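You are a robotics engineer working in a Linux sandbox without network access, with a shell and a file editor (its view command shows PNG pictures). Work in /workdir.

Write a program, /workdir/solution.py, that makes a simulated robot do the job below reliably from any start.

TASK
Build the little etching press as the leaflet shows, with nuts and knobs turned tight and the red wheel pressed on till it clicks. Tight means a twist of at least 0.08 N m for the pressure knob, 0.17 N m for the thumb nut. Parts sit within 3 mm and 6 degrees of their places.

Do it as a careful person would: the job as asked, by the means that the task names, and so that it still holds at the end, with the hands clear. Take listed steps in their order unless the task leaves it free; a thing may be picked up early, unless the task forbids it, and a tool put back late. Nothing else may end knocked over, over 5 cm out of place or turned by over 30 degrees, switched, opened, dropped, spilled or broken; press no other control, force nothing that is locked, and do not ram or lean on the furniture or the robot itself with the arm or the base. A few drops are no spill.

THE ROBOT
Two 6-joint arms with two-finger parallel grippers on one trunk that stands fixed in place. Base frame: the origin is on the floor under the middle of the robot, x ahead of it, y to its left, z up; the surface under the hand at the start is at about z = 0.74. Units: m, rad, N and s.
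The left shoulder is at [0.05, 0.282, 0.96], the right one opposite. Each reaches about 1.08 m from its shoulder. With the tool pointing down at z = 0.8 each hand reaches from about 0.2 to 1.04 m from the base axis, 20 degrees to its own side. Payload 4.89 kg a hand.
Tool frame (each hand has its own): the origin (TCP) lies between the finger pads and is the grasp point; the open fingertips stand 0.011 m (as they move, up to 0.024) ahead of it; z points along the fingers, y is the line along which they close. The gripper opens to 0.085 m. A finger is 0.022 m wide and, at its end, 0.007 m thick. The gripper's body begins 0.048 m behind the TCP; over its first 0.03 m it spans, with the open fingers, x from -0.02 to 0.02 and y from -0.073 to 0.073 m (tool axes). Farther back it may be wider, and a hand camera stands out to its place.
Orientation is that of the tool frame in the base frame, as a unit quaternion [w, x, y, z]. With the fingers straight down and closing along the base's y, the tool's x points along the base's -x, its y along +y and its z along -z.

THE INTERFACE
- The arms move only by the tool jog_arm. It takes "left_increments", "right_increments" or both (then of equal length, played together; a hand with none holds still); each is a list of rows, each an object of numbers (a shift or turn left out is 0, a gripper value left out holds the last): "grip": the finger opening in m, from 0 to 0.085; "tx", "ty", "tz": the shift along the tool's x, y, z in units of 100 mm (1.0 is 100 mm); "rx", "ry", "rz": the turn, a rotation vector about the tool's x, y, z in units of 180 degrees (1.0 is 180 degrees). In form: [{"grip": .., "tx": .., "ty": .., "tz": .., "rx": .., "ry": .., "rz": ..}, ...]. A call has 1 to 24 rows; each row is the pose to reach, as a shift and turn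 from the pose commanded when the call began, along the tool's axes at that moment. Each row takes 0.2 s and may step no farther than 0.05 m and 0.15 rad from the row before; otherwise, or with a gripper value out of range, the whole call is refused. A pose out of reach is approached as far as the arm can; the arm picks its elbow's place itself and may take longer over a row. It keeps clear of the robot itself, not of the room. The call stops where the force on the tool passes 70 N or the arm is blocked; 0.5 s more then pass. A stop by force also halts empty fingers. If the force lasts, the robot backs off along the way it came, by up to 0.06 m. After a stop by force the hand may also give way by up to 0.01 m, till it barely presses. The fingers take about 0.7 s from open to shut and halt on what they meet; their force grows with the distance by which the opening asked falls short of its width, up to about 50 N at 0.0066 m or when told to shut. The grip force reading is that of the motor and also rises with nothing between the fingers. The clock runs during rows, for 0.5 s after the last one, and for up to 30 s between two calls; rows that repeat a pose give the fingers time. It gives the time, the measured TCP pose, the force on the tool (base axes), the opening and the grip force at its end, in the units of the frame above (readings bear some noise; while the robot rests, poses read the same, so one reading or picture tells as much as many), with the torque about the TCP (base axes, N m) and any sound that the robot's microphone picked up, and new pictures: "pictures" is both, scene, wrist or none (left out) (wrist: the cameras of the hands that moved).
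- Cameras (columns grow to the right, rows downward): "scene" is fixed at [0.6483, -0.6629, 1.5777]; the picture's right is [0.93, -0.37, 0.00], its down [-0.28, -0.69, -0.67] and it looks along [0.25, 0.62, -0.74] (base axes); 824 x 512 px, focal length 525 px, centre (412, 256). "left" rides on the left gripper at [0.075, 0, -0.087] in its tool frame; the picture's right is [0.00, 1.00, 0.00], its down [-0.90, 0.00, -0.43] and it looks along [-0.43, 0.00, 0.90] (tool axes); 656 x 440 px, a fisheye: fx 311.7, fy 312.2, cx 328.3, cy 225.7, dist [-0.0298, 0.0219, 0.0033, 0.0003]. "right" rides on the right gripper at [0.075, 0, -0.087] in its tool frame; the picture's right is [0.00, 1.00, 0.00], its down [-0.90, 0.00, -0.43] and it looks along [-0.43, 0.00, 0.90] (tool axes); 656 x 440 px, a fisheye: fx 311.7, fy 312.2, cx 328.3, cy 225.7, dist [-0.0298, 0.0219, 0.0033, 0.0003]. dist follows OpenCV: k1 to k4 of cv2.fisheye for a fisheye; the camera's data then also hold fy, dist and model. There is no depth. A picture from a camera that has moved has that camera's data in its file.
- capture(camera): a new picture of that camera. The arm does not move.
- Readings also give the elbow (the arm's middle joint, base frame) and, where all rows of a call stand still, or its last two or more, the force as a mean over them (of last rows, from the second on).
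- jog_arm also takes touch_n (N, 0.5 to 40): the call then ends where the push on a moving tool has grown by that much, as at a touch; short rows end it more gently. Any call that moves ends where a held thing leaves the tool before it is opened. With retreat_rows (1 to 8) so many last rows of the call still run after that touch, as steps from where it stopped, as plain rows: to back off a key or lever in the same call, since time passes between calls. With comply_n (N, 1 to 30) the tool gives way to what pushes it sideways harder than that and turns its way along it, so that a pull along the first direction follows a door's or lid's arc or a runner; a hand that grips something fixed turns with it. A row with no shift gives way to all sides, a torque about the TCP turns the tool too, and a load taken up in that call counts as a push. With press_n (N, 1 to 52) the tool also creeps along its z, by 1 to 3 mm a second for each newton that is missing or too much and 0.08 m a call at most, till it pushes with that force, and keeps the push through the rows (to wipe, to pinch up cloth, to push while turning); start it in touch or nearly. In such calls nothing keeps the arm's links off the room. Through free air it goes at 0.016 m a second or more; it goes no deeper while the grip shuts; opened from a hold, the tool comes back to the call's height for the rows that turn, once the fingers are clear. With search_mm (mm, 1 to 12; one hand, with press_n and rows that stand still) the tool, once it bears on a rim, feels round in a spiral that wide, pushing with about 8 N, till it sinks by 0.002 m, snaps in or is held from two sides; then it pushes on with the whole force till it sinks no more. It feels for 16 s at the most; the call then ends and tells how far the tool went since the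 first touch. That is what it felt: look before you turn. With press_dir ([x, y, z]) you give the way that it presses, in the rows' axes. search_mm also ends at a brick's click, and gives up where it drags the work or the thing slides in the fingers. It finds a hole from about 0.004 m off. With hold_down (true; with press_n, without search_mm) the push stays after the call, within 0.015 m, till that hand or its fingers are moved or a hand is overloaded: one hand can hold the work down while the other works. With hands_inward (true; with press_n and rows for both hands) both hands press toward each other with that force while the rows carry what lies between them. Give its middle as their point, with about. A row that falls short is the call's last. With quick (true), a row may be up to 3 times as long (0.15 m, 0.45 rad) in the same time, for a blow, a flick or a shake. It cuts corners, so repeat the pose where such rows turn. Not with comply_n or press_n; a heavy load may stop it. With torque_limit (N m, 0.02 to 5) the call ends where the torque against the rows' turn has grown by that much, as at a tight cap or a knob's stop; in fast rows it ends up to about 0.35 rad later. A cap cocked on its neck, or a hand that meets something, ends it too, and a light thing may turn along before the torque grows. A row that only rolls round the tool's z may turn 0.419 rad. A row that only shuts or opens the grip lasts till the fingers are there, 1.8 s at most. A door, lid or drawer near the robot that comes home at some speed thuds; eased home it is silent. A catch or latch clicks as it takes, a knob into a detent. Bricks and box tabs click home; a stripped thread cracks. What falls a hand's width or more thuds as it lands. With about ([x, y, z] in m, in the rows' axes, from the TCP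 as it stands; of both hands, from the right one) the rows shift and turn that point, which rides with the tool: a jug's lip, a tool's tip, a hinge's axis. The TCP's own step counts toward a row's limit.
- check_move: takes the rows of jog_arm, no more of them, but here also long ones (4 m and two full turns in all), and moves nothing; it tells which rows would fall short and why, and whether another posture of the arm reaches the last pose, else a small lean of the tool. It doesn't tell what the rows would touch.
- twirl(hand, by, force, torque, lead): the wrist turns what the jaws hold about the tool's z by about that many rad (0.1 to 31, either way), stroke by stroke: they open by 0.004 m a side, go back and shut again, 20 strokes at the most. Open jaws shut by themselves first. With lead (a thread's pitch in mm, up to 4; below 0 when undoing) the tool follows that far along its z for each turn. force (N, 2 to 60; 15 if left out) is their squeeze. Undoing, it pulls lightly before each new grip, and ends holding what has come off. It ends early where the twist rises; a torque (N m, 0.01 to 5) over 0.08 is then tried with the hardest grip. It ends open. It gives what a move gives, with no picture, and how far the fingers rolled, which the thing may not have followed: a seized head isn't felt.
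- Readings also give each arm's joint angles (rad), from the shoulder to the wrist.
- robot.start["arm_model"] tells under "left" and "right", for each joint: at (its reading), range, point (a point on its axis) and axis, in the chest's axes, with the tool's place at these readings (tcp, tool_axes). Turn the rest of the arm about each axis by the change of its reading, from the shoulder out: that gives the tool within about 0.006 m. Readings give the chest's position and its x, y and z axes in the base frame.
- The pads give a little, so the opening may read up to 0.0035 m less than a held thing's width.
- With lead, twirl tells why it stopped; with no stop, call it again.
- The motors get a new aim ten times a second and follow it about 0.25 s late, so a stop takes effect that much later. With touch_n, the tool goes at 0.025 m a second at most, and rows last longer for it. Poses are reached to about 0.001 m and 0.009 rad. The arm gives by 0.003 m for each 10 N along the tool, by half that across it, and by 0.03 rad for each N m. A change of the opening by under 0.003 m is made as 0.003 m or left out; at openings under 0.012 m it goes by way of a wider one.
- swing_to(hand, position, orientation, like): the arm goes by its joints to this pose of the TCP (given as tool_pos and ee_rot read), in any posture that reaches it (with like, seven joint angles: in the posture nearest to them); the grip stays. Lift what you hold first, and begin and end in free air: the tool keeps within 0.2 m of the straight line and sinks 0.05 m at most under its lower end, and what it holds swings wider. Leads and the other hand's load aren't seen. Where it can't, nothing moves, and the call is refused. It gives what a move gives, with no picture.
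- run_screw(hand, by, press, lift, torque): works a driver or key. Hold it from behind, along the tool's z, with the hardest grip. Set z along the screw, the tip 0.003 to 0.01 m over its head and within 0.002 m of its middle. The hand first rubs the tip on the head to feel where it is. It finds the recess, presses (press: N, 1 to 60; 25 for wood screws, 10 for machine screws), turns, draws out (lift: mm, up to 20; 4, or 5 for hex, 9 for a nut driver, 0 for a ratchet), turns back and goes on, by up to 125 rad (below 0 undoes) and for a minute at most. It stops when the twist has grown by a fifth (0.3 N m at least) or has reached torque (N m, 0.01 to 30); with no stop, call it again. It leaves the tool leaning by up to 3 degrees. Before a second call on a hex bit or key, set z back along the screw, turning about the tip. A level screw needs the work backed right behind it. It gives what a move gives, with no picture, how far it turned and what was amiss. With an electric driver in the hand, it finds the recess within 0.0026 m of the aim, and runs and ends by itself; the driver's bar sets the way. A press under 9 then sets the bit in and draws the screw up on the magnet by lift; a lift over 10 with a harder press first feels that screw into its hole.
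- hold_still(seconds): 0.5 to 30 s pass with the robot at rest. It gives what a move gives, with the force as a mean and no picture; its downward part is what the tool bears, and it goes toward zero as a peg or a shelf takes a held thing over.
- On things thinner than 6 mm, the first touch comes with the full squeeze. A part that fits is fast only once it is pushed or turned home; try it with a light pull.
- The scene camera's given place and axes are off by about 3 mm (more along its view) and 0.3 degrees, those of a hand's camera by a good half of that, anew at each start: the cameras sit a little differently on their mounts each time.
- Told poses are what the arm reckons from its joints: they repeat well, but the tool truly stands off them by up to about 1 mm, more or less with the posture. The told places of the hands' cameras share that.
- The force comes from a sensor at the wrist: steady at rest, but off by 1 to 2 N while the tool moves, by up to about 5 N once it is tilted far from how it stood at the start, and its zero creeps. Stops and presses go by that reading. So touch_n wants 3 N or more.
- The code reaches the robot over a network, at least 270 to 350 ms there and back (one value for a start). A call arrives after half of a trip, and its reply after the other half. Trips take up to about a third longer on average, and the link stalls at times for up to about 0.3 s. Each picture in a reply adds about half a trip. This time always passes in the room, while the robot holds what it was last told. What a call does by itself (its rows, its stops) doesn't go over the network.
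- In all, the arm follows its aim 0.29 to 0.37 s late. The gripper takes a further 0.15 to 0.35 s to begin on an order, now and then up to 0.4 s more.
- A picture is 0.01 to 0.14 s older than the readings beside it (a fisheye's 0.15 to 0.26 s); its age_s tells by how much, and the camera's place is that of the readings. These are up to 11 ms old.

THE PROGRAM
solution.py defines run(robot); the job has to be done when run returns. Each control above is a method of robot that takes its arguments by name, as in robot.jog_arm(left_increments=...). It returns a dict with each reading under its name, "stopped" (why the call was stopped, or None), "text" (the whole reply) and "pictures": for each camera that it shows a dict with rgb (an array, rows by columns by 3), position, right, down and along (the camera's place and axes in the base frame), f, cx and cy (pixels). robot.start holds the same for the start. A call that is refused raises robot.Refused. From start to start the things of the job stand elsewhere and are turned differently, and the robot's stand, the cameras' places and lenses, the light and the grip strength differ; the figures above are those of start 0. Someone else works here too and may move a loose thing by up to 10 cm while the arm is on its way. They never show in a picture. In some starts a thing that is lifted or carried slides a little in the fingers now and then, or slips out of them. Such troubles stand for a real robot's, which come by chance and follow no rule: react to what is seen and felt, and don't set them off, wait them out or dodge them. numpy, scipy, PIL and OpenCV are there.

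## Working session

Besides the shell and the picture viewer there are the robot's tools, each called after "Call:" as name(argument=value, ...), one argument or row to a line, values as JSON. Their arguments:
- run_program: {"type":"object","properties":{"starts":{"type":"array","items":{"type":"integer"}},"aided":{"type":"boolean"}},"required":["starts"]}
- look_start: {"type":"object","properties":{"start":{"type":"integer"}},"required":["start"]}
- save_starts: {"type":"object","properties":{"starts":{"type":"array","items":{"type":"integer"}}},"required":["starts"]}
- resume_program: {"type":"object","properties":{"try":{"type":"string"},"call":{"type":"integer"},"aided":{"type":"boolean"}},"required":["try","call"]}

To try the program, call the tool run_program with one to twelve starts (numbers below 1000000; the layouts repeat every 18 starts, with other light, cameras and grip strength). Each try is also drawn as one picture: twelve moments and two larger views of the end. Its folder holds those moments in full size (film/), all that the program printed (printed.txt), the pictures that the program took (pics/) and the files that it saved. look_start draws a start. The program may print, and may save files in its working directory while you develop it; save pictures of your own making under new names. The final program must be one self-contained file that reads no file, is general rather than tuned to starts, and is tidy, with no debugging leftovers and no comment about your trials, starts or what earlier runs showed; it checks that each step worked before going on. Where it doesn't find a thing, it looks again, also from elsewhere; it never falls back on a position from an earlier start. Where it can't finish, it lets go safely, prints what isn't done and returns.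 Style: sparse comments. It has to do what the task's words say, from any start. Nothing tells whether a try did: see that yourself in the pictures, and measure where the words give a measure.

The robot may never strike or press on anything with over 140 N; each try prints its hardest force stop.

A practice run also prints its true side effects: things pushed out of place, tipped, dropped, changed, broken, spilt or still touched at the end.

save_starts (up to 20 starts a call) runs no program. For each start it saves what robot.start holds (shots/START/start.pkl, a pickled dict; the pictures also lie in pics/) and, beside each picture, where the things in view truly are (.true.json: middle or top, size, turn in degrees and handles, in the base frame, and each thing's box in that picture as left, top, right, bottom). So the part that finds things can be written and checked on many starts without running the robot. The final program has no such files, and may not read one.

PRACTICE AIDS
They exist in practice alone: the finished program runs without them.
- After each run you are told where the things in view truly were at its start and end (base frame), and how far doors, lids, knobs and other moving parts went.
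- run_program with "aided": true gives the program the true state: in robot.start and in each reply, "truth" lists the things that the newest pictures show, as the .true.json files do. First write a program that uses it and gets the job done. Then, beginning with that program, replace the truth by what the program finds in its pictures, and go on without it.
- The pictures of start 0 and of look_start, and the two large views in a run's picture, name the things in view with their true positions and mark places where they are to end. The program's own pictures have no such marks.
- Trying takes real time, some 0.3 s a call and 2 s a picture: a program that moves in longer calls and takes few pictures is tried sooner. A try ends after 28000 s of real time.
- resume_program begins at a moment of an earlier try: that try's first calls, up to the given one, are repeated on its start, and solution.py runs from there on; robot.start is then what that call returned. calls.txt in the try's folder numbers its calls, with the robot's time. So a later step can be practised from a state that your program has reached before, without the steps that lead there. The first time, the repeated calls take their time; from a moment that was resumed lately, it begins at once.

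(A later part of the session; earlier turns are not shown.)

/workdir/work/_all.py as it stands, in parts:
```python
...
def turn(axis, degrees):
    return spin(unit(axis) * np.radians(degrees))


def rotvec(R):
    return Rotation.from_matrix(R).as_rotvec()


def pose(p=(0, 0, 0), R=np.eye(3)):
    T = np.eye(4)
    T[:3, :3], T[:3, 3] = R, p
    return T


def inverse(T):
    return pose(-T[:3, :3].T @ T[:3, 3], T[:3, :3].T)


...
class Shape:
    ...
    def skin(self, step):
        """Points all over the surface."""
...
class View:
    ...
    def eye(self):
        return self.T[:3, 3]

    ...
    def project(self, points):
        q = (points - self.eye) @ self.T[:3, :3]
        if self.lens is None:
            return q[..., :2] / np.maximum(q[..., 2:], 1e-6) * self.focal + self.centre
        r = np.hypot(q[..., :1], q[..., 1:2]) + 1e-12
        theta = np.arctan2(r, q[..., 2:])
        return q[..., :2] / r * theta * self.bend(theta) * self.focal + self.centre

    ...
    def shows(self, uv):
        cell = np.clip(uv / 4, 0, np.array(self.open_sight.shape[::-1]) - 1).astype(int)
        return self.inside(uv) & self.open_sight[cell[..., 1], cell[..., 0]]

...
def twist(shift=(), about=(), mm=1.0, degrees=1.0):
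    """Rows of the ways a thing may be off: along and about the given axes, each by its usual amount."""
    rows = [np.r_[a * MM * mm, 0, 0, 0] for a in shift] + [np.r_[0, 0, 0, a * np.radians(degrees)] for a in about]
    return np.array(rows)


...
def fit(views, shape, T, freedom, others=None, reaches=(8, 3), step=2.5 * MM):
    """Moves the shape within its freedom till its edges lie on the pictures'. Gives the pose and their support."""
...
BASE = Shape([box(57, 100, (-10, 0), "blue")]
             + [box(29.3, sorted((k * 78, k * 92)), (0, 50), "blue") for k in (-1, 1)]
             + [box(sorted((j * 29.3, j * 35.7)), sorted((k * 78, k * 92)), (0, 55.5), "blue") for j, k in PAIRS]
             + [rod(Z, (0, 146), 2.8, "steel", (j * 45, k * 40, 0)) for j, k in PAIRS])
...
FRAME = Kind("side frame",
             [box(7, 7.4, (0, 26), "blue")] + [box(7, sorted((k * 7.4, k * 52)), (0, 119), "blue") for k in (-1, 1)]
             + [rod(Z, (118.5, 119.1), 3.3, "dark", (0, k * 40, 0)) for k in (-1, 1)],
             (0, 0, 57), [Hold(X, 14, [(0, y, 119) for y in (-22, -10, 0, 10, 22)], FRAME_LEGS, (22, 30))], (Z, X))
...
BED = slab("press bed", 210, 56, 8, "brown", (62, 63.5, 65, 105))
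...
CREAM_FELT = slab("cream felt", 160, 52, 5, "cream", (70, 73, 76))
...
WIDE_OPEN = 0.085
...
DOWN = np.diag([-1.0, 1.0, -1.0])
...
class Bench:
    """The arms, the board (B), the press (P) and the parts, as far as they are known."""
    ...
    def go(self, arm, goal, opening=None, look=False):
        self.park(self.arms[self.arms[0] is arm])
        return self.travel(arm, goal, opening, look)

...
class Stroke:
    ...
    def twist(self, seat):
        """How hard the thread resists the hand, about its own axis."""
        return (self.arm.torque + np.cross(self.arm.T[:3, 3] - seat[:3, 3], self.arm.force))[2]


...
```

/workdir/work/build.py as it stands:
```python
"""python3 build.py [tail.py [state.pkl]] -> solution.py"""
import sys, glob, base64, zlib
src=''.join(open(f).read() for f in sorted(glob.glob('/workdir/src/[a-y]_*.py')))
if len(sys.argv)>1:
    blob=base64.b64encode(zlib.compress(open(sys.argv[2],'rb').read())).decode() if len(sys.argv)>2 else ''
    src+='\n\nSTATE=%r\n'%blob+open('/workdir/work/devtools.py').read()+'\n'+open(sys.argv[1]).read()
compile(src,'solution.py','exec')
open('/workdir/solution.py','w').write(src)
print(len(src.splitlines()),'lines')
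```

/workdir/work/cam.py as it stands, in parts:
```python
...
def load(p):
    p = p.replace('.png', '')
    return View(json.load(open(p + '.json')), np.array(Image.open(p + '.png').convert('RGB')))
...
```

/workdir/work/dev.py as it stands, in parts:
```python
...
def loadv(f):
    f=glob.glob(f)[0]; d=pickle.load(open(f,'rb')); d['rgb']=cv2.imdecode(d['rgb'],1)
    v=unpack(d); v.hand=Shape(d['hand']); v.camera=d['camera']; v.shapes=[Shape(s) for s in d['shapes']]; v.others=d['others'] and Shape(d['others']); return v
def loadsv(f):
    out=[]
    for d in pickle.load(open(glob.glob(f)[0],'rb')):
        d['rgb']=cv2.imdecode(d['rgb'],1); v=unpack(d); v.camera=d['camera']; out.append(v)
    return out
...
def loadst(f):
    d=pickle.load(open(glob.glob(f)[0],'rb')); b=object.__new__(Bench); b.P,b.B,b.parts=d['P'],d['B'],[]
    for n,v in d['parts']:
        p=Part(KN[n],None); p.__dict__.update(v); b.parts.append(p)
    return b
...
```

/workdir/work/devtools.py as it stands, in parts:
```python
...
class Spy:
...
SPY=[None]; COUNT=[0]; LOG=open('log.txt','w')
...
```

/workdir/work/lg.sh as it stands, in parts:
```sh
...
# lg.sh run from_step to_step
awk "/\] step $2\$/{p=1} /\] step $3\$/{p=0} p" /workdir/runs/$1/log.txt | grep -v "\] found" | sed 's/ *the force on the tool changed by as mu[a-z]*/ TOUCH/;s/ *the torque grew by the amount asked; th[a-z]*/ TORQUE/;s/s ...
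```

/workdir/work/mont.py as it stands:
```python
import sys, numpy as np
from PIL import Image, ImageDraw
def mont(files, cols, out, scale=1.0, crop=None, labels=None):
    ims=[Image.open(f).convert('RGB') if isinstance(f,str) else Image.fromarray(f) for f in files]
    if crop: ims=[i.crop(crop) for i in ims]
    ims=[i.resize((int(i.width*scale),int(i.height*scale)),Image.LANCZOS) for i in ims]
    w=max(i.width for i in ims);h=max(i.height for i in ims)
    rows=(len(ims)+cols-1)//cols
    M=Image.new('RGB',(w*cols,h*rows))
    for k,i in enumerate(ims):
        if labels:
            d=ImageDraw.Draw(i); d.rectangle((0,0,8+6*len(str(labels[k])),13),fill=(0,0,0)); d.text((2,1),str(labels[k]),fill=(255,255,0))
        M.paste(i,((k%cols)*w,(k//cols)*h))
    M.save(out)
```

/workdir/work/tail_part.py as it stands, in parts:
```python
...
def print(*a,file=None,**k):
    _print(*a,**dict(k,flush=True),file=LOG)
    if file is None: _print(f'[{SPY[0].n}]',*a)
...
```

View /tmp/m.png

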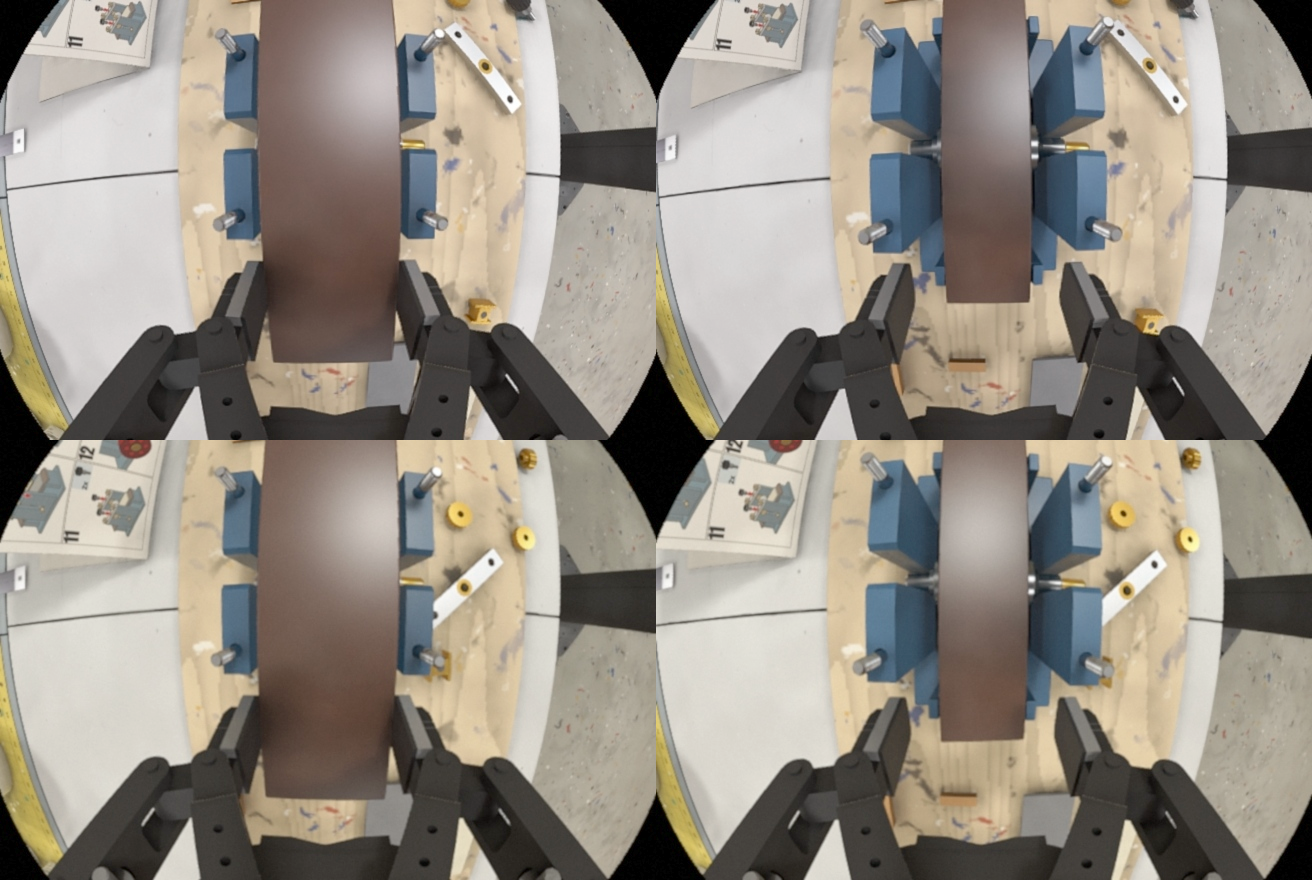

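```bash
cd /workdir/work; export OMP_NUM_THREADS=1 OPENBLAS_NUM_THREADS=1; cat > t_s.py <<'E'
from dev import *
for run in ['021_start%d'%s for s in (4,5,7,30,11,1,10,9)]+['020_start0','020_start21']:
    d=pickle.load(open(sorted(glob.glob(f'../runs/{run}/st_*step_0.pkl'))[0],'rb'))
    out=[]
    for a in d['arms']:
        E=a['mount']@inverse(a['told_mount'])
        out.append(f"cam shift {(a['mount']-a['told_mount'])[:3,3]*1e3} rot {np.degrees(rotvec(E[:3,:3]))}")
    print(run,*out, d['P'][:3,3]*1e3, np.degrees(rotvec(d['P'][:3,:3]))[2].round(2))
E
python3 t_s.py; ls ../runs/021_start4/survey*; cat t_cal.py | head -40
```

```text
021_start4 cam shift [-0.04 -0.6  -0.53] rot [-0.32 -0.15  0.1 ] cam shift [-0.36  0.08 -0.09] rot [-0.28 -0.04 -0.27] [843.53  59.19 760.88] -0.1
021_start5 cam shift [-0.98 -1.39  0.83] rot [-0.24  0.17  0.02] cam shift [-1.67  0.4   4.82] rot [ 0.03 -0.46  0.03] [845.54 -40.54 761.69] -0.07
021_start7 cam shift [ 1.03  0.18 -2.67] rot [-0.17 -0.06 -0.23] cam shift [-2.5  -0.34  1.84] rot [ 0.05 -0.19 -0.2 ] [844.49  60.29 759.94] -0.01
021_start30 cam shift [-0.14  1.49 -2.69] rot [-0.02 -0.05  0.02] cam shift [-0.43 -1.44 -0.53] rot [ 0.15 -0.17  0.15] [844.37 -39.67 760.61] 0.01
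021_start11 cam shift [ 2.55 -1.39 -2.5 ] rot [ 0.08 -0.03  0.09] cam shift [ 0.74 -1.77  0.48] rot [ 0.05  0.11 -0.09] [844.56 -39.84 760.83] 0.0
021_start1 cam shift [-1.79 -0.24 -2.19] rot [-0.14 -0.11 -0.06] cam shift [ 1.14  0.53 -0.9 ] rot [-0.27  0.09 -0.11] [844.26 -39.76 760.53] 0.03
021_start10 cam shift [-1.42  0.17 -0.06] rot [-0.04 -0.28 -0.12] cam shift [0.4  0.98 0.17] rot [-0.03  0.07 -0.04] [844.24  10.34 760.8 ] 0.04
021_start9 cam shift [ 1.64  0.07 -1.63] rot [-0.07 -0.14  0.06] cam shift [-0.62  0.57  3.08] rot [-0.16 -0.11 -0.21] [844.45 109.79 761.54] -0.09
020_start0 cam shift [-0.46 -0.17 -2.99] rot [-0.09 -0.24  0.02] cam shift [ 0.21  2.19 -1.14] rot [ 0.01 -0.26 -0.14] [844.91  60.1  760.45] 0.04
020_start21 cam shift [-1.74 -1.42  3.  ] rot [-0.18  0.06 -0.07] cam shift [-1.43 -0.36  2.1 ] rot [-0.17 -0.33 -0.05] [844.97 109.88 760.85] -0.02
../runs/021_start4/survey_020.pkl
../runs/021_start4/survey_186.pkl
from dev import *
views=[]
for i in range(18):
    s=pickle.load(open(f'/workdir/shots/{i}/start.pkl','rb'))
    for h in ('left','right'):
        H=qpose(s[h+'_tool_pos'],s[h+'_ee_rot'])
        views.append(View(s['pictures'][h]).moved(inverse(H)))
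ref=views[2].moved(pose(-np.array([1.5,-0.1,1.5])*MM))
def px(x,y): return np.array([x/1.7+90,y/1.7+210])
def P(x,y,xx): return on_plane(ref,px(x,y),0,xx*MM)/MM
seg=[((-11,42.6,-21),(-11,42.6,6),1),((-7,42.6,11),(7,42.6,11),2),((10,44.3,10),(10,48.3,10),2),((11,50,7),(11,50,2),1),((11,44.5,-26.5),(11,49,-26.5),2),
 (P(465,317,11),P(512,317,11),2),(P(415,329,11),P(452,320,11),2),(P(633,276,19.5),P(584,348,19.5),1),(P(527,334,25),P(566,347,25),2),(P(730,228,13.5),P(752,228,13.5),2)]
ends=np.array([[a,b] for a,b,_ in seg],float); ax=[k for _,_,k in seg]
print(ends.reshape(-1,6))
def wire(e): return Wire(np.vstack([e,e*[1,-1,1]])*MM)
free=np.vstack([twist((X,Y,Z),mm=1.5),twist((),(X,Y,Z),degrees=0.17)])
Ts=[pose()]*len(views)
for it in range(6):
    res=[fit([v],wire(ends),T if it else pose(),free*[[1]]*1,reaches=(12,6,3),step=0.5e-3) if it==0 else fit([v],wire(ends),pose(Ts[k][:3,3]),free,reaches=(3,3),step=0.5e-3) for k,(v,T) in enumerate(zip(views,Ts))]
    Ts=[r[0] for r in res]
    m=np.array([np.r_[T[:3,3]*1000,np.degrees(rotvec(T[:3,:3]))] for T in Ts])
    print('it',it,m.mean(0),m.std(0),np.mean([r[1] for r in res]),np.min([r[1] for r in res]))
    for j in range(len(ends)):
        A=[];b=[];per=[]
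        for v,T in zip(views,Ts):
            pv=[]
            for sgn in (1,-1):
                e=ends[j]*[1,sgn,1]*MM; u=np.linspace(0,1,9); pts=apply(T,e[0]+(e[1]-e[0])*u[:,None]); tg=np.tile(unit(e[1]-e[0]),(9,1))
                c,sd,sl=v.across(pts,tg,6 if it==0 else 2); pl,w=edge_peaks(c,sd,1)
                d=pl[:,0]/(sl[:,ax[j]]*MM*(sgn if ax[j]==1 else 1)); ok=w[:,0]>0.4
                A+=list(np.stack([1-u,u],1)[ok]); b+=list(d[ok]); pv.append(np.median(d))
            per.append(pv)
        A=np.array(A);b=np.array(b); w=np.ones(len(b)); x=np.ones(2)*np.median(b)
        for _ in range(10):
            w=1/(1+((b-A@x)/0.2)**2); x=np.linalg.solve((A.T*w)@A,(A.T*w)@b)
        ends[j,:,ax[j]]+=x
        if it==5: print(j,x,len(b),'mad',np.median(np.abs(b-A@x)).round(3),np.median(per,axis=0))
    if it<5:
        mu=m.mean(0)[:3]*[1,0,1]
print(np.round(ends.reshape(-1,6),2).tolist())
```

```bash
cd /workdir/work; export OMP_NUM_THREADS=1 OPENBLAS_NUM_THREADS=1; sed -n 70,93p ../runs/021_start4/calls.txt | cut -c1-260; cat > t_s.py <<'E'
from dev import *
for run,ns in (('021_start4',('066','071','079','091')),('021_start7',('063','068','076','086')),('021_start30',('063','068','076','088'))):
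  st=loadst(sorted(glob.glob(f'../runs/{run}/st_*step_3.pkl'))[0])
  for n in ns:
    v=loadv(f'../runs/{run}/v_{n}_*.pkl')
    s=v.shapes[0]
    Rt=v.tool[:3,:3]
    print(run,n,'tool',v.tool[:3,3]*1e3,'tool y',np.degrees(Rt[:,1]),'bed',s.c[0]*1e3,np.degrees(s.R[0][:,0]))
E
python3 t_s.py
```

```text
70 232.8 s jog_arm
71 238.9 s jog_arm
72 241.1 s jog_arm
73 245.7 s jog_arm
74 247.4 s jog_arm
75 258.4 s jog_arm
76 259.8 s jog_arm
77 262.4 s jog_arm
78 264.4 s jog_arm
79 265.0 s capture
80 266.9 s jog_arm
81 271.0 s jog_arm
82 273.6 s jog_arm
83 275.3 s jog_arm
84 276.6 s jog_arm
85 278.6 s jog_arm
86 280.4 s jog_arm
87 286.8 s jog_arm
88 288.1 s jog_arm
89 290.3 s jog_arm
90 292.4 s jog_arm
91 293.0 s capture
92 298.5 s jog_arm
93 300.3 s jog_arm
021_start4 066 tool [863.92 398.44 818.57] tool y [-57.29   0.2    0.5 ] bed [863.8  328.63 760.15] [-57.3    0.21   0.  ]
021_start4 071 tool [841.63 128.73 919.86] tool y [-57.29   0.2    0.33] bed [842.34  59.81 899.54] [-57.29  -0.66   0.37]
021_start4 079 tool [843.   127.69 903.58] tool y [-57.29   0.8   -0.26] bed [842.36  57.44 813.74] [-57.3    0.13   0.11]
021_start4 091 tool [842.52 130.37 903.96] tool y [-57.28   1.41   0.24] bed [841.63  60.39 814.01] [-57.29   0.79   0.14]
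021_start7 063 tool [865.1  398.98 817.38] tool y [-57.29  -0.28   0.17] bed [868.08 329.41 759.26] [-57.29  -0.35   0.  ]
021_start7 068 tool [846.31 129.24 918.99] tool y [-57.29  -0.31   0.26] bed [845.77  60.65 899.77] [-57.29   0.44   0.34]
021_start7 076 tool [846.31 127.03 903.31] tool y [-57.29  -0.61  -0.15] bed [845.84  57.11 814.29] [-57.3    0.1    0.11]
021_start7 086 tool [846.09 128.25 903.88] tool y [-57.29  -0.94   0.48] bed [846.04  60.02 814.65] [-57.29  -0.56   0.12]
021_start30 063 tool [869.31 298.66 817.6 ] tool y [57.3   0.09 -0.11] bed [868.57 229.02 759.87] [57.3   0.14 -0.  ]
021_start30 068 tool [847.56  30.14 919.07] tool y [57.3   0.12 -0.21] bed [846.98 -40.09 901.12] [57.29 -0.39 -0.23]
021_start30 076 tool [845.34  29.66 901.87] tool y [57.29  0.42 -0.3 ] bed [845.48 -39.95 813.66] [57.3   0.03 -0.08]
021_start30 088 tool [846.63  28.44 901.84] tool y [57.29  0.53  0.14] bed [846.62 -41.36 813.83] [57.3  -0.02 -0.1 ]
```

```bash
cd /workdir/work; export OMP_NUM_THREADS=1 OPENBLAS_NUM_THREADS=1; cat > t_s.py <<'E'
from dev import *
import re
for s in (4,5,7,30,11,1,10,9):
  run=f'021_start{s}'
  tr=json.load(open(f'/workdir/shots/{s%18}/pics/000_scene.true.json'))['things']
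  C=np.array([t['centre'] for t in tr])
  print(run)
  for f in sorted(glob.glob(f'../runs/{run}/v_*hover.pkl'))[:7]:
    v=loadv(f); sh=v.shapes[0]; sk=sh.skin(0.003); c=(sk.min(0)+sk.max(0))/2
    if np.ptp(sk,axis=0).max()>0.12 and np.ptp(sk,axis=0).max()<0.13: c=sh.c[0]+sh.R[0][:,2]*0  # drive roller
    k=np.linalg.norm(C-c,axis=1).argmin(); d=(c-C[k])*1e3
    if np.linalg.norm(d)<15: print('   ',tr[k]['name'][:12].ljust(12),v.camera[0],'err',d,'tool y',v.tool[:3,1],'err along tool y',(d@v.tool[:3,1]).round(2))
E
python3 t_s.py
```

```text
021_start4
    side frame   l err [-3.01 -0.54 -0.68] tool y [-1.    0.    0.01] err along tool y 3.01
    side frame   l err [-2.71 -0.85 -0.69] tool y [-1.    0.01  0.  ] err along tool y 2.7
    drive roller r err [ 9.47 -0.44  0.04] tool y [0. 1. 0.] err along tool y -0.39
    press bed    l err [-3.2  -1.37 -0.85] tool y [-1.    0.    0.01] err along tool y 3.19
    grey press f l err [-2.98  0.5  -0.32] tool y [-1.    0.01  0.  ] err along tool y 2.98
    cream press  l err [-3.44 -0.67 -0.34] tool y [-1.  0.  0.] err along tool y 3.44
    top roller   r err [ 0.24 -0.7   0.09] tool y [-0.01  1.    0.  ] err along tool y -0.7
021_start5
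    side frame   l err [ 0.8   0.79 -0.15] tool y [-1. -0. -0.] err along tool y -0.8
    side frame   l err [-2.01 -0.3   0.13] tool y [1. 0. 0.] err along tool y -2.01
    drive roller r err [ 9.2  -0.72  0.75] tool y [ 0.01  1.   -0.  ] err along tool y -0.67
    press bed    l err [-2.16 -1.01 -0.23] tool y [ 1. -0.  0.] err along tool y -2.16
    grey press f l err [-2.23 -0.79  0.37] tool y [ 1.   -0.01 -0.  ] err along tool y -2.22
021_start7
    side frame   l err [ 0.51  0.24 -1.64] tool y [-1. -0.  0.] err along tool y -0.52
    side frame   l err [ 0.64 -0.52 -1.69] tool y [-1. -0. -0.] err along tool y -0.64
    drive roller r err [10.02 -0.32 -0.83] tool y [-0.  1.  0.] err along tool y -0.33
    press bed    l err [ 1.08 -0.59 -1.74] tool y [-1. -0.  0.] err along tool y -1.08
    grey press f l err [ 0.26  0.19 -1.22] tool y [-1.   -0.01  0.  ] err along tool y -0.26
    cream press  l err [ 0.3  -1.   -1.01] tool y [-1. -0.  0.] err along tool y -0.3
    top roller   r err [ 1.11 -0.34 -0.82] tool y [-0.01  1.   -0.  ] err along tool y -0.35
021_start30
    side frame   l err [ 0.54 -0.79 -0.95] tool y [-1. -0. -0.] err along tool y -0.53
    side frame   l err [ 1.54 -0.42 -0.76] tool y [ 1.  0. -0.] err along tool y 1.54
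    drive roller r err [ 8.65  0.21 -0.45] tool y [0. 1. 0.] err along tool y 0.21
    press bed    l err [ 1.57 -0.98 -1.13] tool y [ 1.  0. -0.] err along tool y 1.57
    grey press f l err [ 1.26 -0.55 -0.37] tool y [1. 0. 0.] err along tool y 1.26
    cream press  r err [-0.25  1.08 -0.37] tool y [-1. -0. -0.] err along tool y 0.25
    top roller   r err [-0.71  0.41 -0.48] tool y [ 0.01  1.   -0.  ] err along tool y 0.41
021_start11
    side frame   l err [ 1.87 -0.07 -0.68] tool y [-1.  0. -0.] err along tool y -1.87
    side frame   l err [ 0.07  1.84 -0.51] tool y [1.   0.01 0.  ] err along tool y 0.08
    side frame   l err [ 1.97  2.45 -0.71] tool y [-1. -0.  0.] err along tool y -1.99
    drive roller r err [ 8.79 -0.2  -0.27] tool y [0. 1. 0.] err along tool y -0.16
    press bed    l err [ 0.13  0.44 -1.3 ] tool y [ 1.  0. -0.] err along tool y 0.13
    grey press f l err [ 0.39  1.11 -0.34] tool y [1. 0. 0.] err along tool y 0.39
    cream press  r err [ 0.26  0.6  -0.27] tool y [-1. -0. -0.] err along tool y -0.26
021_start1
    side frame   l err [-1.47  0.88 -1.02] tool y [-1.  0. -0.] err along tool y 1.47
    side frame   l err [-1.39 -1.78 -0.91] tool y [1.   0.01 0.  ] err along tool y -1.4
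    drive roller r err [ 8.82 -0.02 -0.46] tool y [ 0.01  1.   -0.  ] err along tool y 0.05
    press bed    l err [-1.58 -2.16 -1.02] tool y [ 1.  0. -0.] err along tool y -1.58
    grey press f l err [-1.43 -2.03 -0.42] tool y [ 1. -0.  0.] err along tool y -1.42
    cream press  r err [-0.29  1.04 -0.5 ] tool y [-1.  0. -0.] err along tool y 0.29
    top roller   r err [-0.51  0.15 -0.5 ] tool y [ 0.01  1.   -0.  ] err along tool y 0.14
021_start10
    side frame   l err [-0.6   0.19 -0.72] tool y [-1. -0. -0.] err along tool y 0.6
    side frame   l err [ 0.03 -0.97 -0.5 ] tool y [ 1.    0.   -0.01] err along tool y 0.04
    drive roller r err [ 8.52 -0.14 -0.28] tool y [-0.01  1.   -0.  ] err along tool y -0.2
    press bed    l err [-0.03 -2.12 -0.87] tool y [ 1. -0. -0.] err along tool y -0.02
    grey press f l err [ 0.06 -1.6  -0.07] tool y [ 1.   -0.01 -0.  ] err along tool y 0.07
    cream press  r err [-0.19  0.67 -0.18] tool y [-1.  0.  0.] err along tool y 0.19
    top roller   r err [-0.77  0.25 -0.28] tool y [ 0.01  1.   -0.01] err along tool y 0.25
021_start9
    side frame   l err [ 1.76 -0.29  0.13] tool y [-1.  0. -0.] err along tool y -1.76
    side frame   l err [ 1.5  -0.09  0.18] tool y [-1.  0.  0.] err along tool y -1.5
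    drive roller r err [8.24 0.07 0.54] tool y [ 0.  1. -0.] err along tool y 0.07
    press bed    l err [ 1.37 -0.17 -0.07] tool y [-1.  0. -0.] err along tool y -1.37
    grey press f l err [ 1.42 -0.24  0.59] tool y [-1. -0.  0.] err along tool y -1.42
    cream press  l err [ 1.65 -0.65  0.5 ] tool y [-1.  0. -0.] err along tool y -1.65
```

```bash
cd /workdir/work; export OMP_NUM_THREADS=1 OPENBLAS_NUM_THREADS=1; cat > t_s.py <<'E'
from dev import *
OFF={0:0,1:-.1,2:0,3:.05,4:0,5:-.1,6:.05,7:0,8:.05,9:.05,10:-.05,11:-.1,12:-.1,13:.05,14:.05,15:-.05,16:-.1,17:-.05}
for s in (4,5):
  P=pose((0.845,0.06+OFF[s%18],0.761))
  V=loadsv(f'../runs/021_start{s}/survey_020.pkl')
  objs=[('base',BASE,P),('bed',BED.shape,P@pose((0.022,0.27,-0.004))),('cream',CREAM_FELT.shape,P@pose((-0.152,0.27,-0.004))),('frame',FRAME.shape,P@pose((0.105,0.2,-0.012))),('frame2',FRAME.shape,P@pose((0.105,0.335,-0.012)))]
  print(s)
  for v in V:
    out=[]
    for n,sh,T in objs:
        if not v.shows(v.project(T[None,:3,3]))[0] or np.linalg.norm((v.eye-T[:3,3])[:2])>0.25: out.append(' '*24); continue
        S,sup=fit([v],sh,T,twist((X,Y),(Z,),2,0.5),None,(8,4,3),0.003)
        out.append(f'{n} {(S-T)[:2,3]*1e3} {sup:.2f}'.ljust(24))
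    print(v.camera[0],v.eye.round(2),*out)
E
python3 t_s.py
```

```text
4
l [0.55 0.37 1.05]                                                   cream [-1.59 -0.63] 0.65                                                  
l [0.55 0.21 1.05]                                                   cream [-1.64 -0.44] 0.63                                                  
l [0.55 0.05 1.05]                                                                                                                             
l [0.65 0.11 1.05] base [-1.76 -0.84] 0.63                           cream [-0.34 -0.64] 0.74                                                  
l [0.65 0.27 1.05]                          bed [-2.59 -0.73] 0.69   cream [-1.23 -0.59] 0.78                                                  
l [0.65 0.43 1.05]                          bed [-2.53  0.1 ] 0.60   cream [-1.16 -0.56] 0.80                                                  
l [0.74 0.4  1.05]                          bed [-1.06 -0.56] 0.60   cream [-0.64 -0.8 ] 0.79                          frame2 [-1.08 -1.13] 0.75
l [0.74 0.24 1.05] base [-1.7 -0.8] 0.57    bed [-1.83 -1.34] 0.56   cream [-1.1  -0.79] 0.81 frame [-1.48 -1.5 ] 0.70                         
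l [0.74 0.08 1.05] base [-1.61 -0.87] 0.59                                                                                                     
r [ 0.56 -0.43  1.05]                                                                                                                             
r [ 0.56 -0.27  1.05]                                                                                                                             
r [ 0.56 -0.11  1.05]                                                                                                                             
r [ 0.66 -0.05  1.05] base [-0.2   0.09] 0.61                                                                                                     
r [ 0.66 -0.21  1.05]                                                                                                                             
r [ 0.66 -0.37  1.05]                                                                                                                             
r [ 0.75 -0.4   1.05]                                                                                                                             
r [ 0.75 -0.24  1.05]                                                                                                                             
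r [ 0.75 -0.08  1.05] base [-0.26  0.32] 0.57                                                                                                     
5
l [0.56 0.37 1.05]                                                   cream [-0.14 -1.15] 0.63                                                  
l [0.55 0.21 1.05]                                                   cream [ 0.14 -0.29] 0.62                                                  
l [0.55 0.05 1.05]                                                   cream [-0.62 -0.52] 0.64                                                  
l [0.65 0.11 1.05]                          bed [-0.33 -0.9 ] 0.73   cream [-0.32 -0.78] 0.80                                                  
l [0.66 0.27 1.05]                          bed [-0.97 -1.11] 0.68   cream [ 0.07 -0.93] 0.78                                                  
l [0.66 0.43 1.05]                                                   cream [ 0.7  -0.56] 0.70                                                  
l [0.75 0.4  1.05]                          bed [0.58 0.66] 0.60     cream [ 0.77 -0.8 ] 0.71                          frame2 [ 0.68 -0.59] 0.64
l [0.75 0.24 1.05]                          bed [ 0.23 -0.49] 0.63   cream [ 0.46 -0.85] 0.74 frame [ 0.21 -0.36] 0.57 frame2 [ 0.37 -0.47] 0.71
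l [0.75 0.08 1.05] base [ 0.12 -0.82] 0.58  bed [-0.58 -1.35] 0.55   cream [-0.11 -0.83] 0.74 frame [ 0.04 -0.85] 0.60                         
r [ 0.56 -0.43  1.05]                                                                                                                             
r [ 0.56 -0.27  1.05]                                                                                                                             
r [ 0.56 -0.11  1.05]                                                                                                                             
r [ 0.66 -0.05  1.05] base [ 1.38 -0.12] 0.62                                                                                                     
r [ 0.66 -0.21  1.05]                                                                                                                             
r [ 0.66 -0.37  1.05]                                                                                                                             
r [ 0.75 -0.4   1.05]                                                                                                                             
r [ 0.75 -0.24  1.05] base [1.33 0.44] 0.56                                                                                                       
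r [ 0.75 -0.08  1.05] base [ 1.73 -0.36] 0.50                                                                                                     
```

```bash
cd /workdir/work; cat > tail_h.py <<'E'
def run(robot):
    SPY[0]=robot=Spy(robot)
    b=Bench(robot)
    for arm in b.arms:
        print(arm.name,'told mount',arm.told_mount[:3,3]*1e3)
        for yaw,lean in ((0,0),(90,0),(90,15),(-90,0),(0,0)):
            goal=pose((0.72,-0.25*arm.side,1.0),turn(X,lean)@turn(Z,yaw)@DOWN)
            v=b.go(arm,goal,WIDE_OPEN,True)
            print(yaw,lean,'view.tool - reading',(v.tool-arm.T)[:3,3]*1e3,np.degrees(rotvec(v.tool[:3,:3]@arm.T[:3,:3].T)),'reading-goal',(arm.T-goal)[:3,3]*1e3)
E
python3 build.py tail_h.py
```

```text
1757 lines
```

Call:
run_program(
  starts=[4],
)

```text
start 4: the program ran to its end; ended at 49 s after 14 calls; force stops 0; side effects: none; picture: runs/022_start4/film.png
truly, at the start (base frame, m): drive roller middle [0.906, -0.111, 0.765], turned -90.0 degrees; top roller middle [0.915, -0.181, 0.765], turned -90.0 degrees; press bed middle [0.867, 0.33, 0.761], turned -90.0 degrees; grey press felt middle [0.778, 0.33, 0.759], turned -90.0 degrees; cream press felt middle [0.693, 0.33, 0.759], turned -90.0 degrees; side frame middle [0.95, 0.395, 0.809], turned -90.0 degrees; bearing block middle [0.689, 0.218, 0.76], turned -8.0 degrees; bridge bar middle [0.695, -0.026, 0.755], turned 132.0 degrees; side frame middle [0.95, 0.26, 0.809], turned -90.0 degrees; bearing block middle [0.656, -0.21, 0.76], turned -136.0 degrees; bridge bar middle [0.765, -0.294, 0.755], turned 160.0 degrees; thumb nut middle [0.714, -0.105, 0.755], turned 123.0 degrees; thumb nut middle [0.834, -0.167, 0.755], turned 3.0 degrees;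 thumb nut middle [0.709, -0.196, 0.755], turned 102.0 degrees; thumb nut middle [0.65, -0.31, 0.755], turned 121.0 degrees; pressure knob middle [0.629, -0.113, 0.755], turned 147.0 degrees
truly, at the end (base frame, m): drive roller middle [0.906, -0.111, 0.765], turned -90.0 degrees; top roller middle [0.915, -0.181, 0.765], turned -90.0 degrees; press bed middle [0.867, 0.33, 0.761], turned -90.0 degrees; grey press felt middle [0.778, 0.33, 0.759], turned -90.0 degrees; cream press felt middle [0.693, 0.33, 0.759], turned -90.0 degrees; side frame middle [0.95, 0.395, 0.809], turned -90.0 degrees; bearing block middle [0.689, 0.218, 0.76], turned -8.0 degrees; bridge bar middle [0.695, -0.026, 0.755], turned 132.0 degrees; side frame middle [0.95, 0.26, 0.809], turned -90.0 degrees; bearing block middle [0.656, -0.21, 0.76], turned -136.0 degrees; bridge bar middle [0.765, -0.294, 0.755], turned 160.0 degrees; thumb nut middle [0.714, -0.105, 0.755], turned 123.0 degrees; thumb nut middle [0.834, -0.167, 0.755], turned 3.0 degrees; thumb nut middle [0.709, -0.196, 0.755], turned 102.0 degrees; thumb nut middle [0.65, -0.31, 0.755], turned 121.0 degrees; pressure knob middle [0.629, -0.113, 0.755], turned 147.0 degrees
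left told mount [ 76.17  -1.05 -87.45]
0 0 view.tool - reading [-0.08  0.31 -0.27] [-0.    0.05  0.01] reading-goal [0.5 0.2 0.3]
90 0 view.tool - reading [-2.49  0.63 -0.21] [ 0.02  0.26 -0.05] reading-goal [0.5 0.3 0.7]
90 15 view.tool - reading [-2.41  0.31  0.25] [ 0.04  0.13 -0.03] reading-goal [ 0.1 -0.2  0.4]
-90 0 view.tool - reading [-0.27 -2.16  0.34] [-0.23  0.04 -0.05] reading-goal [-0.3  0.3  0.1]
0 0 view.tool - reading [ 0.03  0.11 -0.11] [-0.08  0.01 -0.04] reading-goal [-0.1 -0.2  0.1]
right told mount [ 74.8   0.2 -86.9]
0 0 view.tool - reading [-0.23 -0.37  0.36] [ 0.03 -0.05 -0.01] reading-goal [0.4 0.2 0.4]
90 0 view.tool - reading [-0.32 -0.37  0.21] [0.17 0.23 0.05] reading-goal [0.4 0.  0.5]
90 15 view.tool - reading [-0.05 -0.46  0.27] [0.04 0.24 0.15] reading-goal [ 0.7 -0.2  0.4]
-90 0 view.tool - reading [-0.02 -0.07  0.33] [-0.18  0.15  0.04] reading-goal [ 0.4 -0.5 -0.2]
0 0 view.tool - reading [-0.16 -0.1   0.03] [ 0.04 -0.03  0.01] reading-goal [-0.4 -0.1 -0.1]
```

```bash
cd /workdir/work; export OMP_NUM_THREADS=1 OPENBLAS_NUM_THREADS=1; cat > t_s.py <<'E'
from dev import *
np.set_printoptions(precision=2,suppress=True,linewidth=170)
N=pose([0.075,0,-0.087],np.array([[0,1,0],[-np.cos(np.radians(25.5)),0,-np.sin(np.radians(25.5))],[-np.sin(np.radians(25.5)),0,np.cos(np.radians(25.5))]]).T)
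for run in ['021_start%d'%s for s in (4,5,7,30,11,1,10,9)]+['020_start0','020_start21']:
    d=pickle.load(open(sorted(glob.glob(f'../runs/{run}/st_*step_0.pkl'))[0],'rb'))
    out=[]
    for a in d['arms']:
        out.append(f"told {a['told_mount'][:3,3]*1e3} {np.degrees(rotvec(a['told_mount'][:3,:3]@N[:3,:3].T))} cal {a['mount'][:3,3]*1e3} {np.degrees(rotvec(a['mount'][:3,:3]@N[:3,:3].T))}\n")
    print(run,'\n',*out,end='')
s=pickle.load(open('/workdir/shots/4/start.pkl','rb'))
print(s['left_ee_rot'],s['right_ee_rot'],s['left_tool_pos'],{k:v for k,v in s['pictures']['left'].items() if k!='rgb'})
E
python3 t_s.py
```

```text
021_start4 
 told [ 76.17  -1.05 -87.45] [ 0.05  0.11 -0.06] cal [ 76.14  -1.65 -87.98] [-0.27 -0.04  0.04]
 told [ 74.8   0.2 -86.9] [0.11 0.14 0.02] cal [ 74.44   0.28 -86.99] [-0.17  0.1  -0.25]
021_start5 
 told [ 76.    1.2 -87.7] [-0.02 -0.06 -0.03] cal [ 75.02  -0.19 -86.87] [-0.26  0.11 -0.01]
 told [ 75.    -0.38 -87.  ] [-0.02 -0.02 -0.08] cal [ 73.32   0.03 -82.18] [ 0.01 -0.48 -0.05]
021_start7 
 told [ 73.87   0.45 -87.55] [0.04 0.02 0.16] cal [ 74.9    0.62 -90.22] [-0.14 -0.03 -0.08]
 told [ 75.2  -0.2 -87.1] [ 0.02 -0.01  0.09] cal [ 72.7   -0.54 -85.26] [ 0.06 -0.2  -0.11]
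021_start30 
 told [ 74.4  -0.8 -87.5] [-0.1   0.03 -0.11] cal [ 74.26   0.69 -90.19] [-0.12 -0.02 -0.09]
 told [ 74.8  -0.1 -87. ] [-0.09  0.04 -0.13] cal [ 74.37  -1.54 -87.53] [ 0.06 -0.13  0.02]
021_start11 
 told [ 74.6   0.7 -87.3] [ 0.01 -0.15 -0.05] cal [ 77.15  -0.69 -89.8 ] [ 0.09 -0.18  0.04]
 told [ 75.13  -0.1  -87.35] [-0.06 -0.09 -0.  ] cal [ 75.86  -1.87 -86.87] [-0.01  0.02 -0.09]
021_start1 
 told [ 76.1  -0.1 -87.5] [-0.01  0.06  0.02] cal [ 74.31  -0.34 -89.69] [-0.15 -0.05 -0.04]
 told [ 74.9  -0.3 -87. ] [-0.03  0.07  0.02] cal [ 76.04   0.23 -87.9 ] [-0.29  0.16 -0.08]
021_start10 
 told [ 75.5  -0.7 -87.3] [-0.09  0.06 -0.01] cal [ 74.08  -0.53 -87.36] [-0.12 -0.21 -0.13]
 told [ 75.1   0.  -87.3] [-0.09  0.07 -0.  ] cal [ 75.5    0.98 -87.13] [-0.13  0.14 -0.04]
021_start9 
 told [ 74.43   0.48 -87.45] [-0.04  0.08 -0.  ] cal [ 76.06   0.55 -89.08] [-0.11 -0.07  0.06]
 told [ 75.1  -0.1 -87.1] [-0.02  0.02  0.03] cal [ 74.48   0.47 -84.02] [-0.18 -0.09 -0.18]
020_start0 
 told [ 75.2   1.  -87.3] [ 0.05  0.12 -0.06] cal [ 74.74   0.83 -90.29] [-0.04 -0.13 -0.04]
 told [ 74.9   -0.25 -87.1 ] [ 0.02  0.12 -0.1 ] cal [ 75.11   1.94 -88.24] [ 0.04 -0.14 -0.24]
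020_start21 
 told [ 75.3   0.8 -87.6] [ 0.01 -0.03 -0.03] cal [ 73.56  -0.62 -84.6 ] [-0.17  0.03 -0.1 ]
 told [ 75.23  -0.2  -87.25] [-0.03  0.02 -0.02] cal [ 73.79  -0.56 -85.15] [-0.2  -0.3  -0.06]
[-0.001, 0.001, 1.0, 0.0] [0.0, 0.0, 1.0, 0.0] [0.5744, 0.2576, 1.0547] {'position': array([0.5 , 0.26, 1.14]), 'right': array([ 0.,  1., -0.]), 'down': array([ 0.9 , -0.  ,  0.43]), 'along': array([ 0.43, -0.  , -0.9 ]), 'f': 311.7, 'cx': 328.3, 'cy': 225.7, 'fy': 312.2, 'dist': array([-0.03,  0.02,  0.  ,  0.  ]), 'model': 'fisheye', 'age_s': 0.182}
```

```bash
cd /workdir/runs; grep -n -B4 -A3 -E "^[a-z ]+: " 021_start11/log.txt 021_start4/log.txt 021_start1/log.txt 020_start21/log.txt | grep -v "found" | cut -c1-170; sed -n 21,30p 021_start11/calls.txt
```

```text
021_start11/log.txt-35-[38 113s] step 1
021_start11/log.txt-36-[38 113s] plan side frame 2.97 left [15, 15] [  0.    20.57 113.67] [30, 21]
021_start11/log.txt-37-[40 122s] hover side frame 0.68 [0.14 1.95 0.  ] 0.17
021_start11/log.txt-38-[43 129s] closed 13.90 14.00 [-0.88 -0.21 -0.62] [-0.8 -0.1  0.2]
021_start11/log.txt:39:side frame: the left arm was stopped in row 3 (left hand): the held thing left the tool; the commanded pose is now the measured one
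021_start11/log.txt-40-[44 131s] trouble
--
021_start11/log.txt-118-[160 520s] step 8
021_start11/log.txt-119-[160 520s] aside bearing block 5.06 right [np.float64(45.00000000006961), np.float64(44.99991051764621)] [-160.   20.  -12.] 0.00
021_start11/log.txt-120-[161 532s] hover bearing block 0.62 [-0.64  0.08  0.  ] 1.98
021_start11/log.txt-121-[164 539s] closed 25.80 26.00 [-0.14 -0.49 -0.27] [-1.6 -0.1 -0.7]
021_start11/log.txt:122:bearing block: the right arm was stopped in row 1 (right hand): the held thing left the tool; the commanded pose is now the measured one
021_start11/log.txt-123-[166 543s] trouble
--
021_start4/log.txt-116-[159 486s] step 8
021_start4/log.txt-117-[159 486s] plan bearing block 2.48 right [30, 30] [ 0.   18.85 33.64] [25, 28]
021_start4/log.txt-118-[162 501s] hover bearing block 0.58 [-0.28 -0.1   0.  ] 0.02
021_start4/log.txt-119-[165 508s] closed 21.20 21.00 [-0.44  0.17  0.48] [-1.4 -0.7  1.3]
021_start4/log.txt:120:bearing block: the right arm was stopped in row 3 (right hand): the held thing left the tool; the commanded pose is now the measured one
021_start4/log.txt-121-[166 510s] trouble
021_start4/log.txt-123-[186 572s] stock 10 10 ['bearing block']
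--
021_start1/log.txt-109-[141 443s] step 8
021_start1/log.txt-110-[141 443s] plan bearing block 1.23 right [0, 0] [ 0.   0.  36.3] [37, 28]
021_start1/log.txt-111-[142 450s] hover bearing block 0.49 [-0.01 -0.02  0.  ] 0.15
021_start1/log.txt-112-[145 457s] closed 0.00 21.00 [-0.36  0.02  0.09] [-0.9  0.7 -0.5]
021_start1/log.txt:113:bearing block: the fingers did not take it as they should
021_start1/log.txt-114-[145 457s] trouble
021_start1/log.txt-116-[166 525s] stock 10 10 ['bearing block']
21 60.5 s jog_arm
22 66.5 s jog_arm
23 68.2 s jog_arm
24 71.0 s jog_arm
25 72.9 s jog_arm
26 74.9 s jog_arm
27 79.2 s jog_arm
28 81.5 s jog_arm
29 83.5 s jog_arm
30 85.3 s jog_arm
```

```bash
cd /workdir/runs; grep -h -E "\] (held|plan) " 02[01]_*/log.txt | awk '/plan/{n=$4" "$5} /held/{print n, $0}' | sed 's/\[[0-9]* [0-9]*s\]//' | tr -d '[]' | awk '{m=sqrt($6*$6+$8*$8); r=$10<0?-$10:$10; if (m>1.8||r>2.5||$4<0.35) print}' | head -40; echo; grep -h -E "\] (lowered|plan) " 02[01]_*/log.txt | sed 's/the force on the tool changed by as mu[a-z]*/TOUCH/;s/stopped in row . ([a-z]* hand): //' | awk '/plan/{n=$4"_"$5} /lowered/{sub(/.*lowered/,""); gsub(/[][]/,""); print n,$1,$4,$7}' | sort | awk '{a[$1]=a[$1]" "($2=="None"?"":"T")sprintf("%.1f",$3)} END{for(k in a) print k,a[k]}'
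```

```text
bearing block  held 0.52 0.52 -1.27 -0.01  1.41 -0.05 -0.91  0.04
thumb nut  held 0.51 0.51 -1.54 -0.03  0.99 0.01 2.25 0.  
pressure knob  held 0.43 0.43 -0.11  0.17 -0.39 -0.08  2.51  0.06
press bed  held 0.54 0.54 -1.79 -0.02  0.33 0.05 0.15 0.29
grey felt  held 0.59 0.59 -1.93 -0.07  0.04 -0.01  0.15 -0.04
side frame  held 0.59 0.59 -1.21 -0.14  0.13 -0.09  2.76  0.02
press bed  held 0.56 0.56 -0.89  0.04  1.67 -0.11 -0.5  -0.63
top roller  held 0.49 0.49  0.81 -0.05 -0.93  0.01 -3.7   0.05
bearing block  held 0.44 0.44 -1.21  0.    1.62 -0.02 -1.87 -0.  
bearing block  held 0.37 0.37 -1.95 -0.06  0.27  0.11  0.49 -0.19
bridge bar  held 0.53 0.53 -0.04  0.02  2.3  -0.1   0.33 -0.25
bridge bar  held 0.59 0.59 -1.82 -0.12  0.41  0.02  0.39 -0.1 
bridge bar  held 0.76 0.52 -1.98  0.21  3.54  0.02 -9.17 -0.2 

cream_felt  -0.0 -0.2 -0.4 -0.4 -0.6 -0.7 -1.3 -1.3 -1.3 -1.6 -1.7 0.1 2.7
top_roller  -0.1 -0.2 -0.4 -0.7 0.1 0.1 0.8 2.2 2.9
red_wheel  T-0.1 T-0.8 T0.7
bearing_block  -0.3 -0.3 -0.4 -0.5 -0.6 -0.8 -1.2 -1.3 -1.4 -1.4 -1.9 -2.0 -2.0 -2.3 T-0.0 T-0.4 T0.1 T0.3 T1.1 T2.5 T2.7 T23.8 T25.2 T25.5
side_frame  -0.2 -0.2 -0.3 -0.3 -0.4 -0.4 -0.5 -0.6 -1.0 -1.2 -1.4 0.0 0.1 0.2 0.2 0.2 0.4 0.5 0.8 1.0 1.3 T-0.5 T127.4 T128.6 T128.7 T128.8 T128.9 T128.9 T128.9 T128.9 T129.1 T129.2 T129.2 T129.6 T129.6 T129.7 T129.7 T129.8 T129.8 T129.9 T130.0 T130.5 T130.5 T130.5 T130.5 T145.6 T146.6 T146.7 T146.8 T146.9 T147.0 T147.0 T147.1 T147.3 T147.4 T147.4 T147.4 T147.6
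bridge_bar  -0.1 -0.2 -0.2 -0.3 -0.5 -0.6 -1.0 -1.2 -1.2 -1.3 -1.3 -4.2 0.0 0.1 0.2 0.4 0.4 0.7 T10.1 T10.2 T10.2 T11.0 T11.0 T11.0 T21.2 T21.4 T24.5 T26.9 T26.9 T27.0 T27.2 T27.9 T27.9 T4.9 T6.2 T6.3 T6.4 T6.4 T6.4 T7.0 T7.1 T8.8 T8.8 T8.8 T8.8 T8.9 T9.0 T9.1 T9.1 T9.8
thumb_nut  -0.1 -0.2 -1.7 -2.4 0.1 0.6 T0.1 T0.5 T9.0 T9.0 T9.3
pressure_knob  -2.0 T-0.6 T1.1 T10.5 T10.6 T2.6 T8.3 T8.3
drive_roller  -0.0 -0.1 0.0 0.1 0.2 0.3 0.4 0.4 0.5 0.5
grey_felt  -0.0 -0.0 -0.1 -0.4 -0.6 -0.6 -0.9 -1.5 -1.7 0.0 0.2 0.2 0.4 1.1 T2.9
press_bed  -0.0 -0.1 -0.2 -0.2 -0.2 -0.3 -0.9 -1.0 -1.1 -1.2 -1.6 -2.0 0.0 0.1 0.8 T0.1 T2.8 T3.6 T3.6 T3.8 T4.0 T4.1 T4.1 T4.2 T4.3 T4.6 T4.7 T4.7 T4.9 T4.9 T5.1 T5.1 T5.1 T5.1 T5.2 T5.2
```

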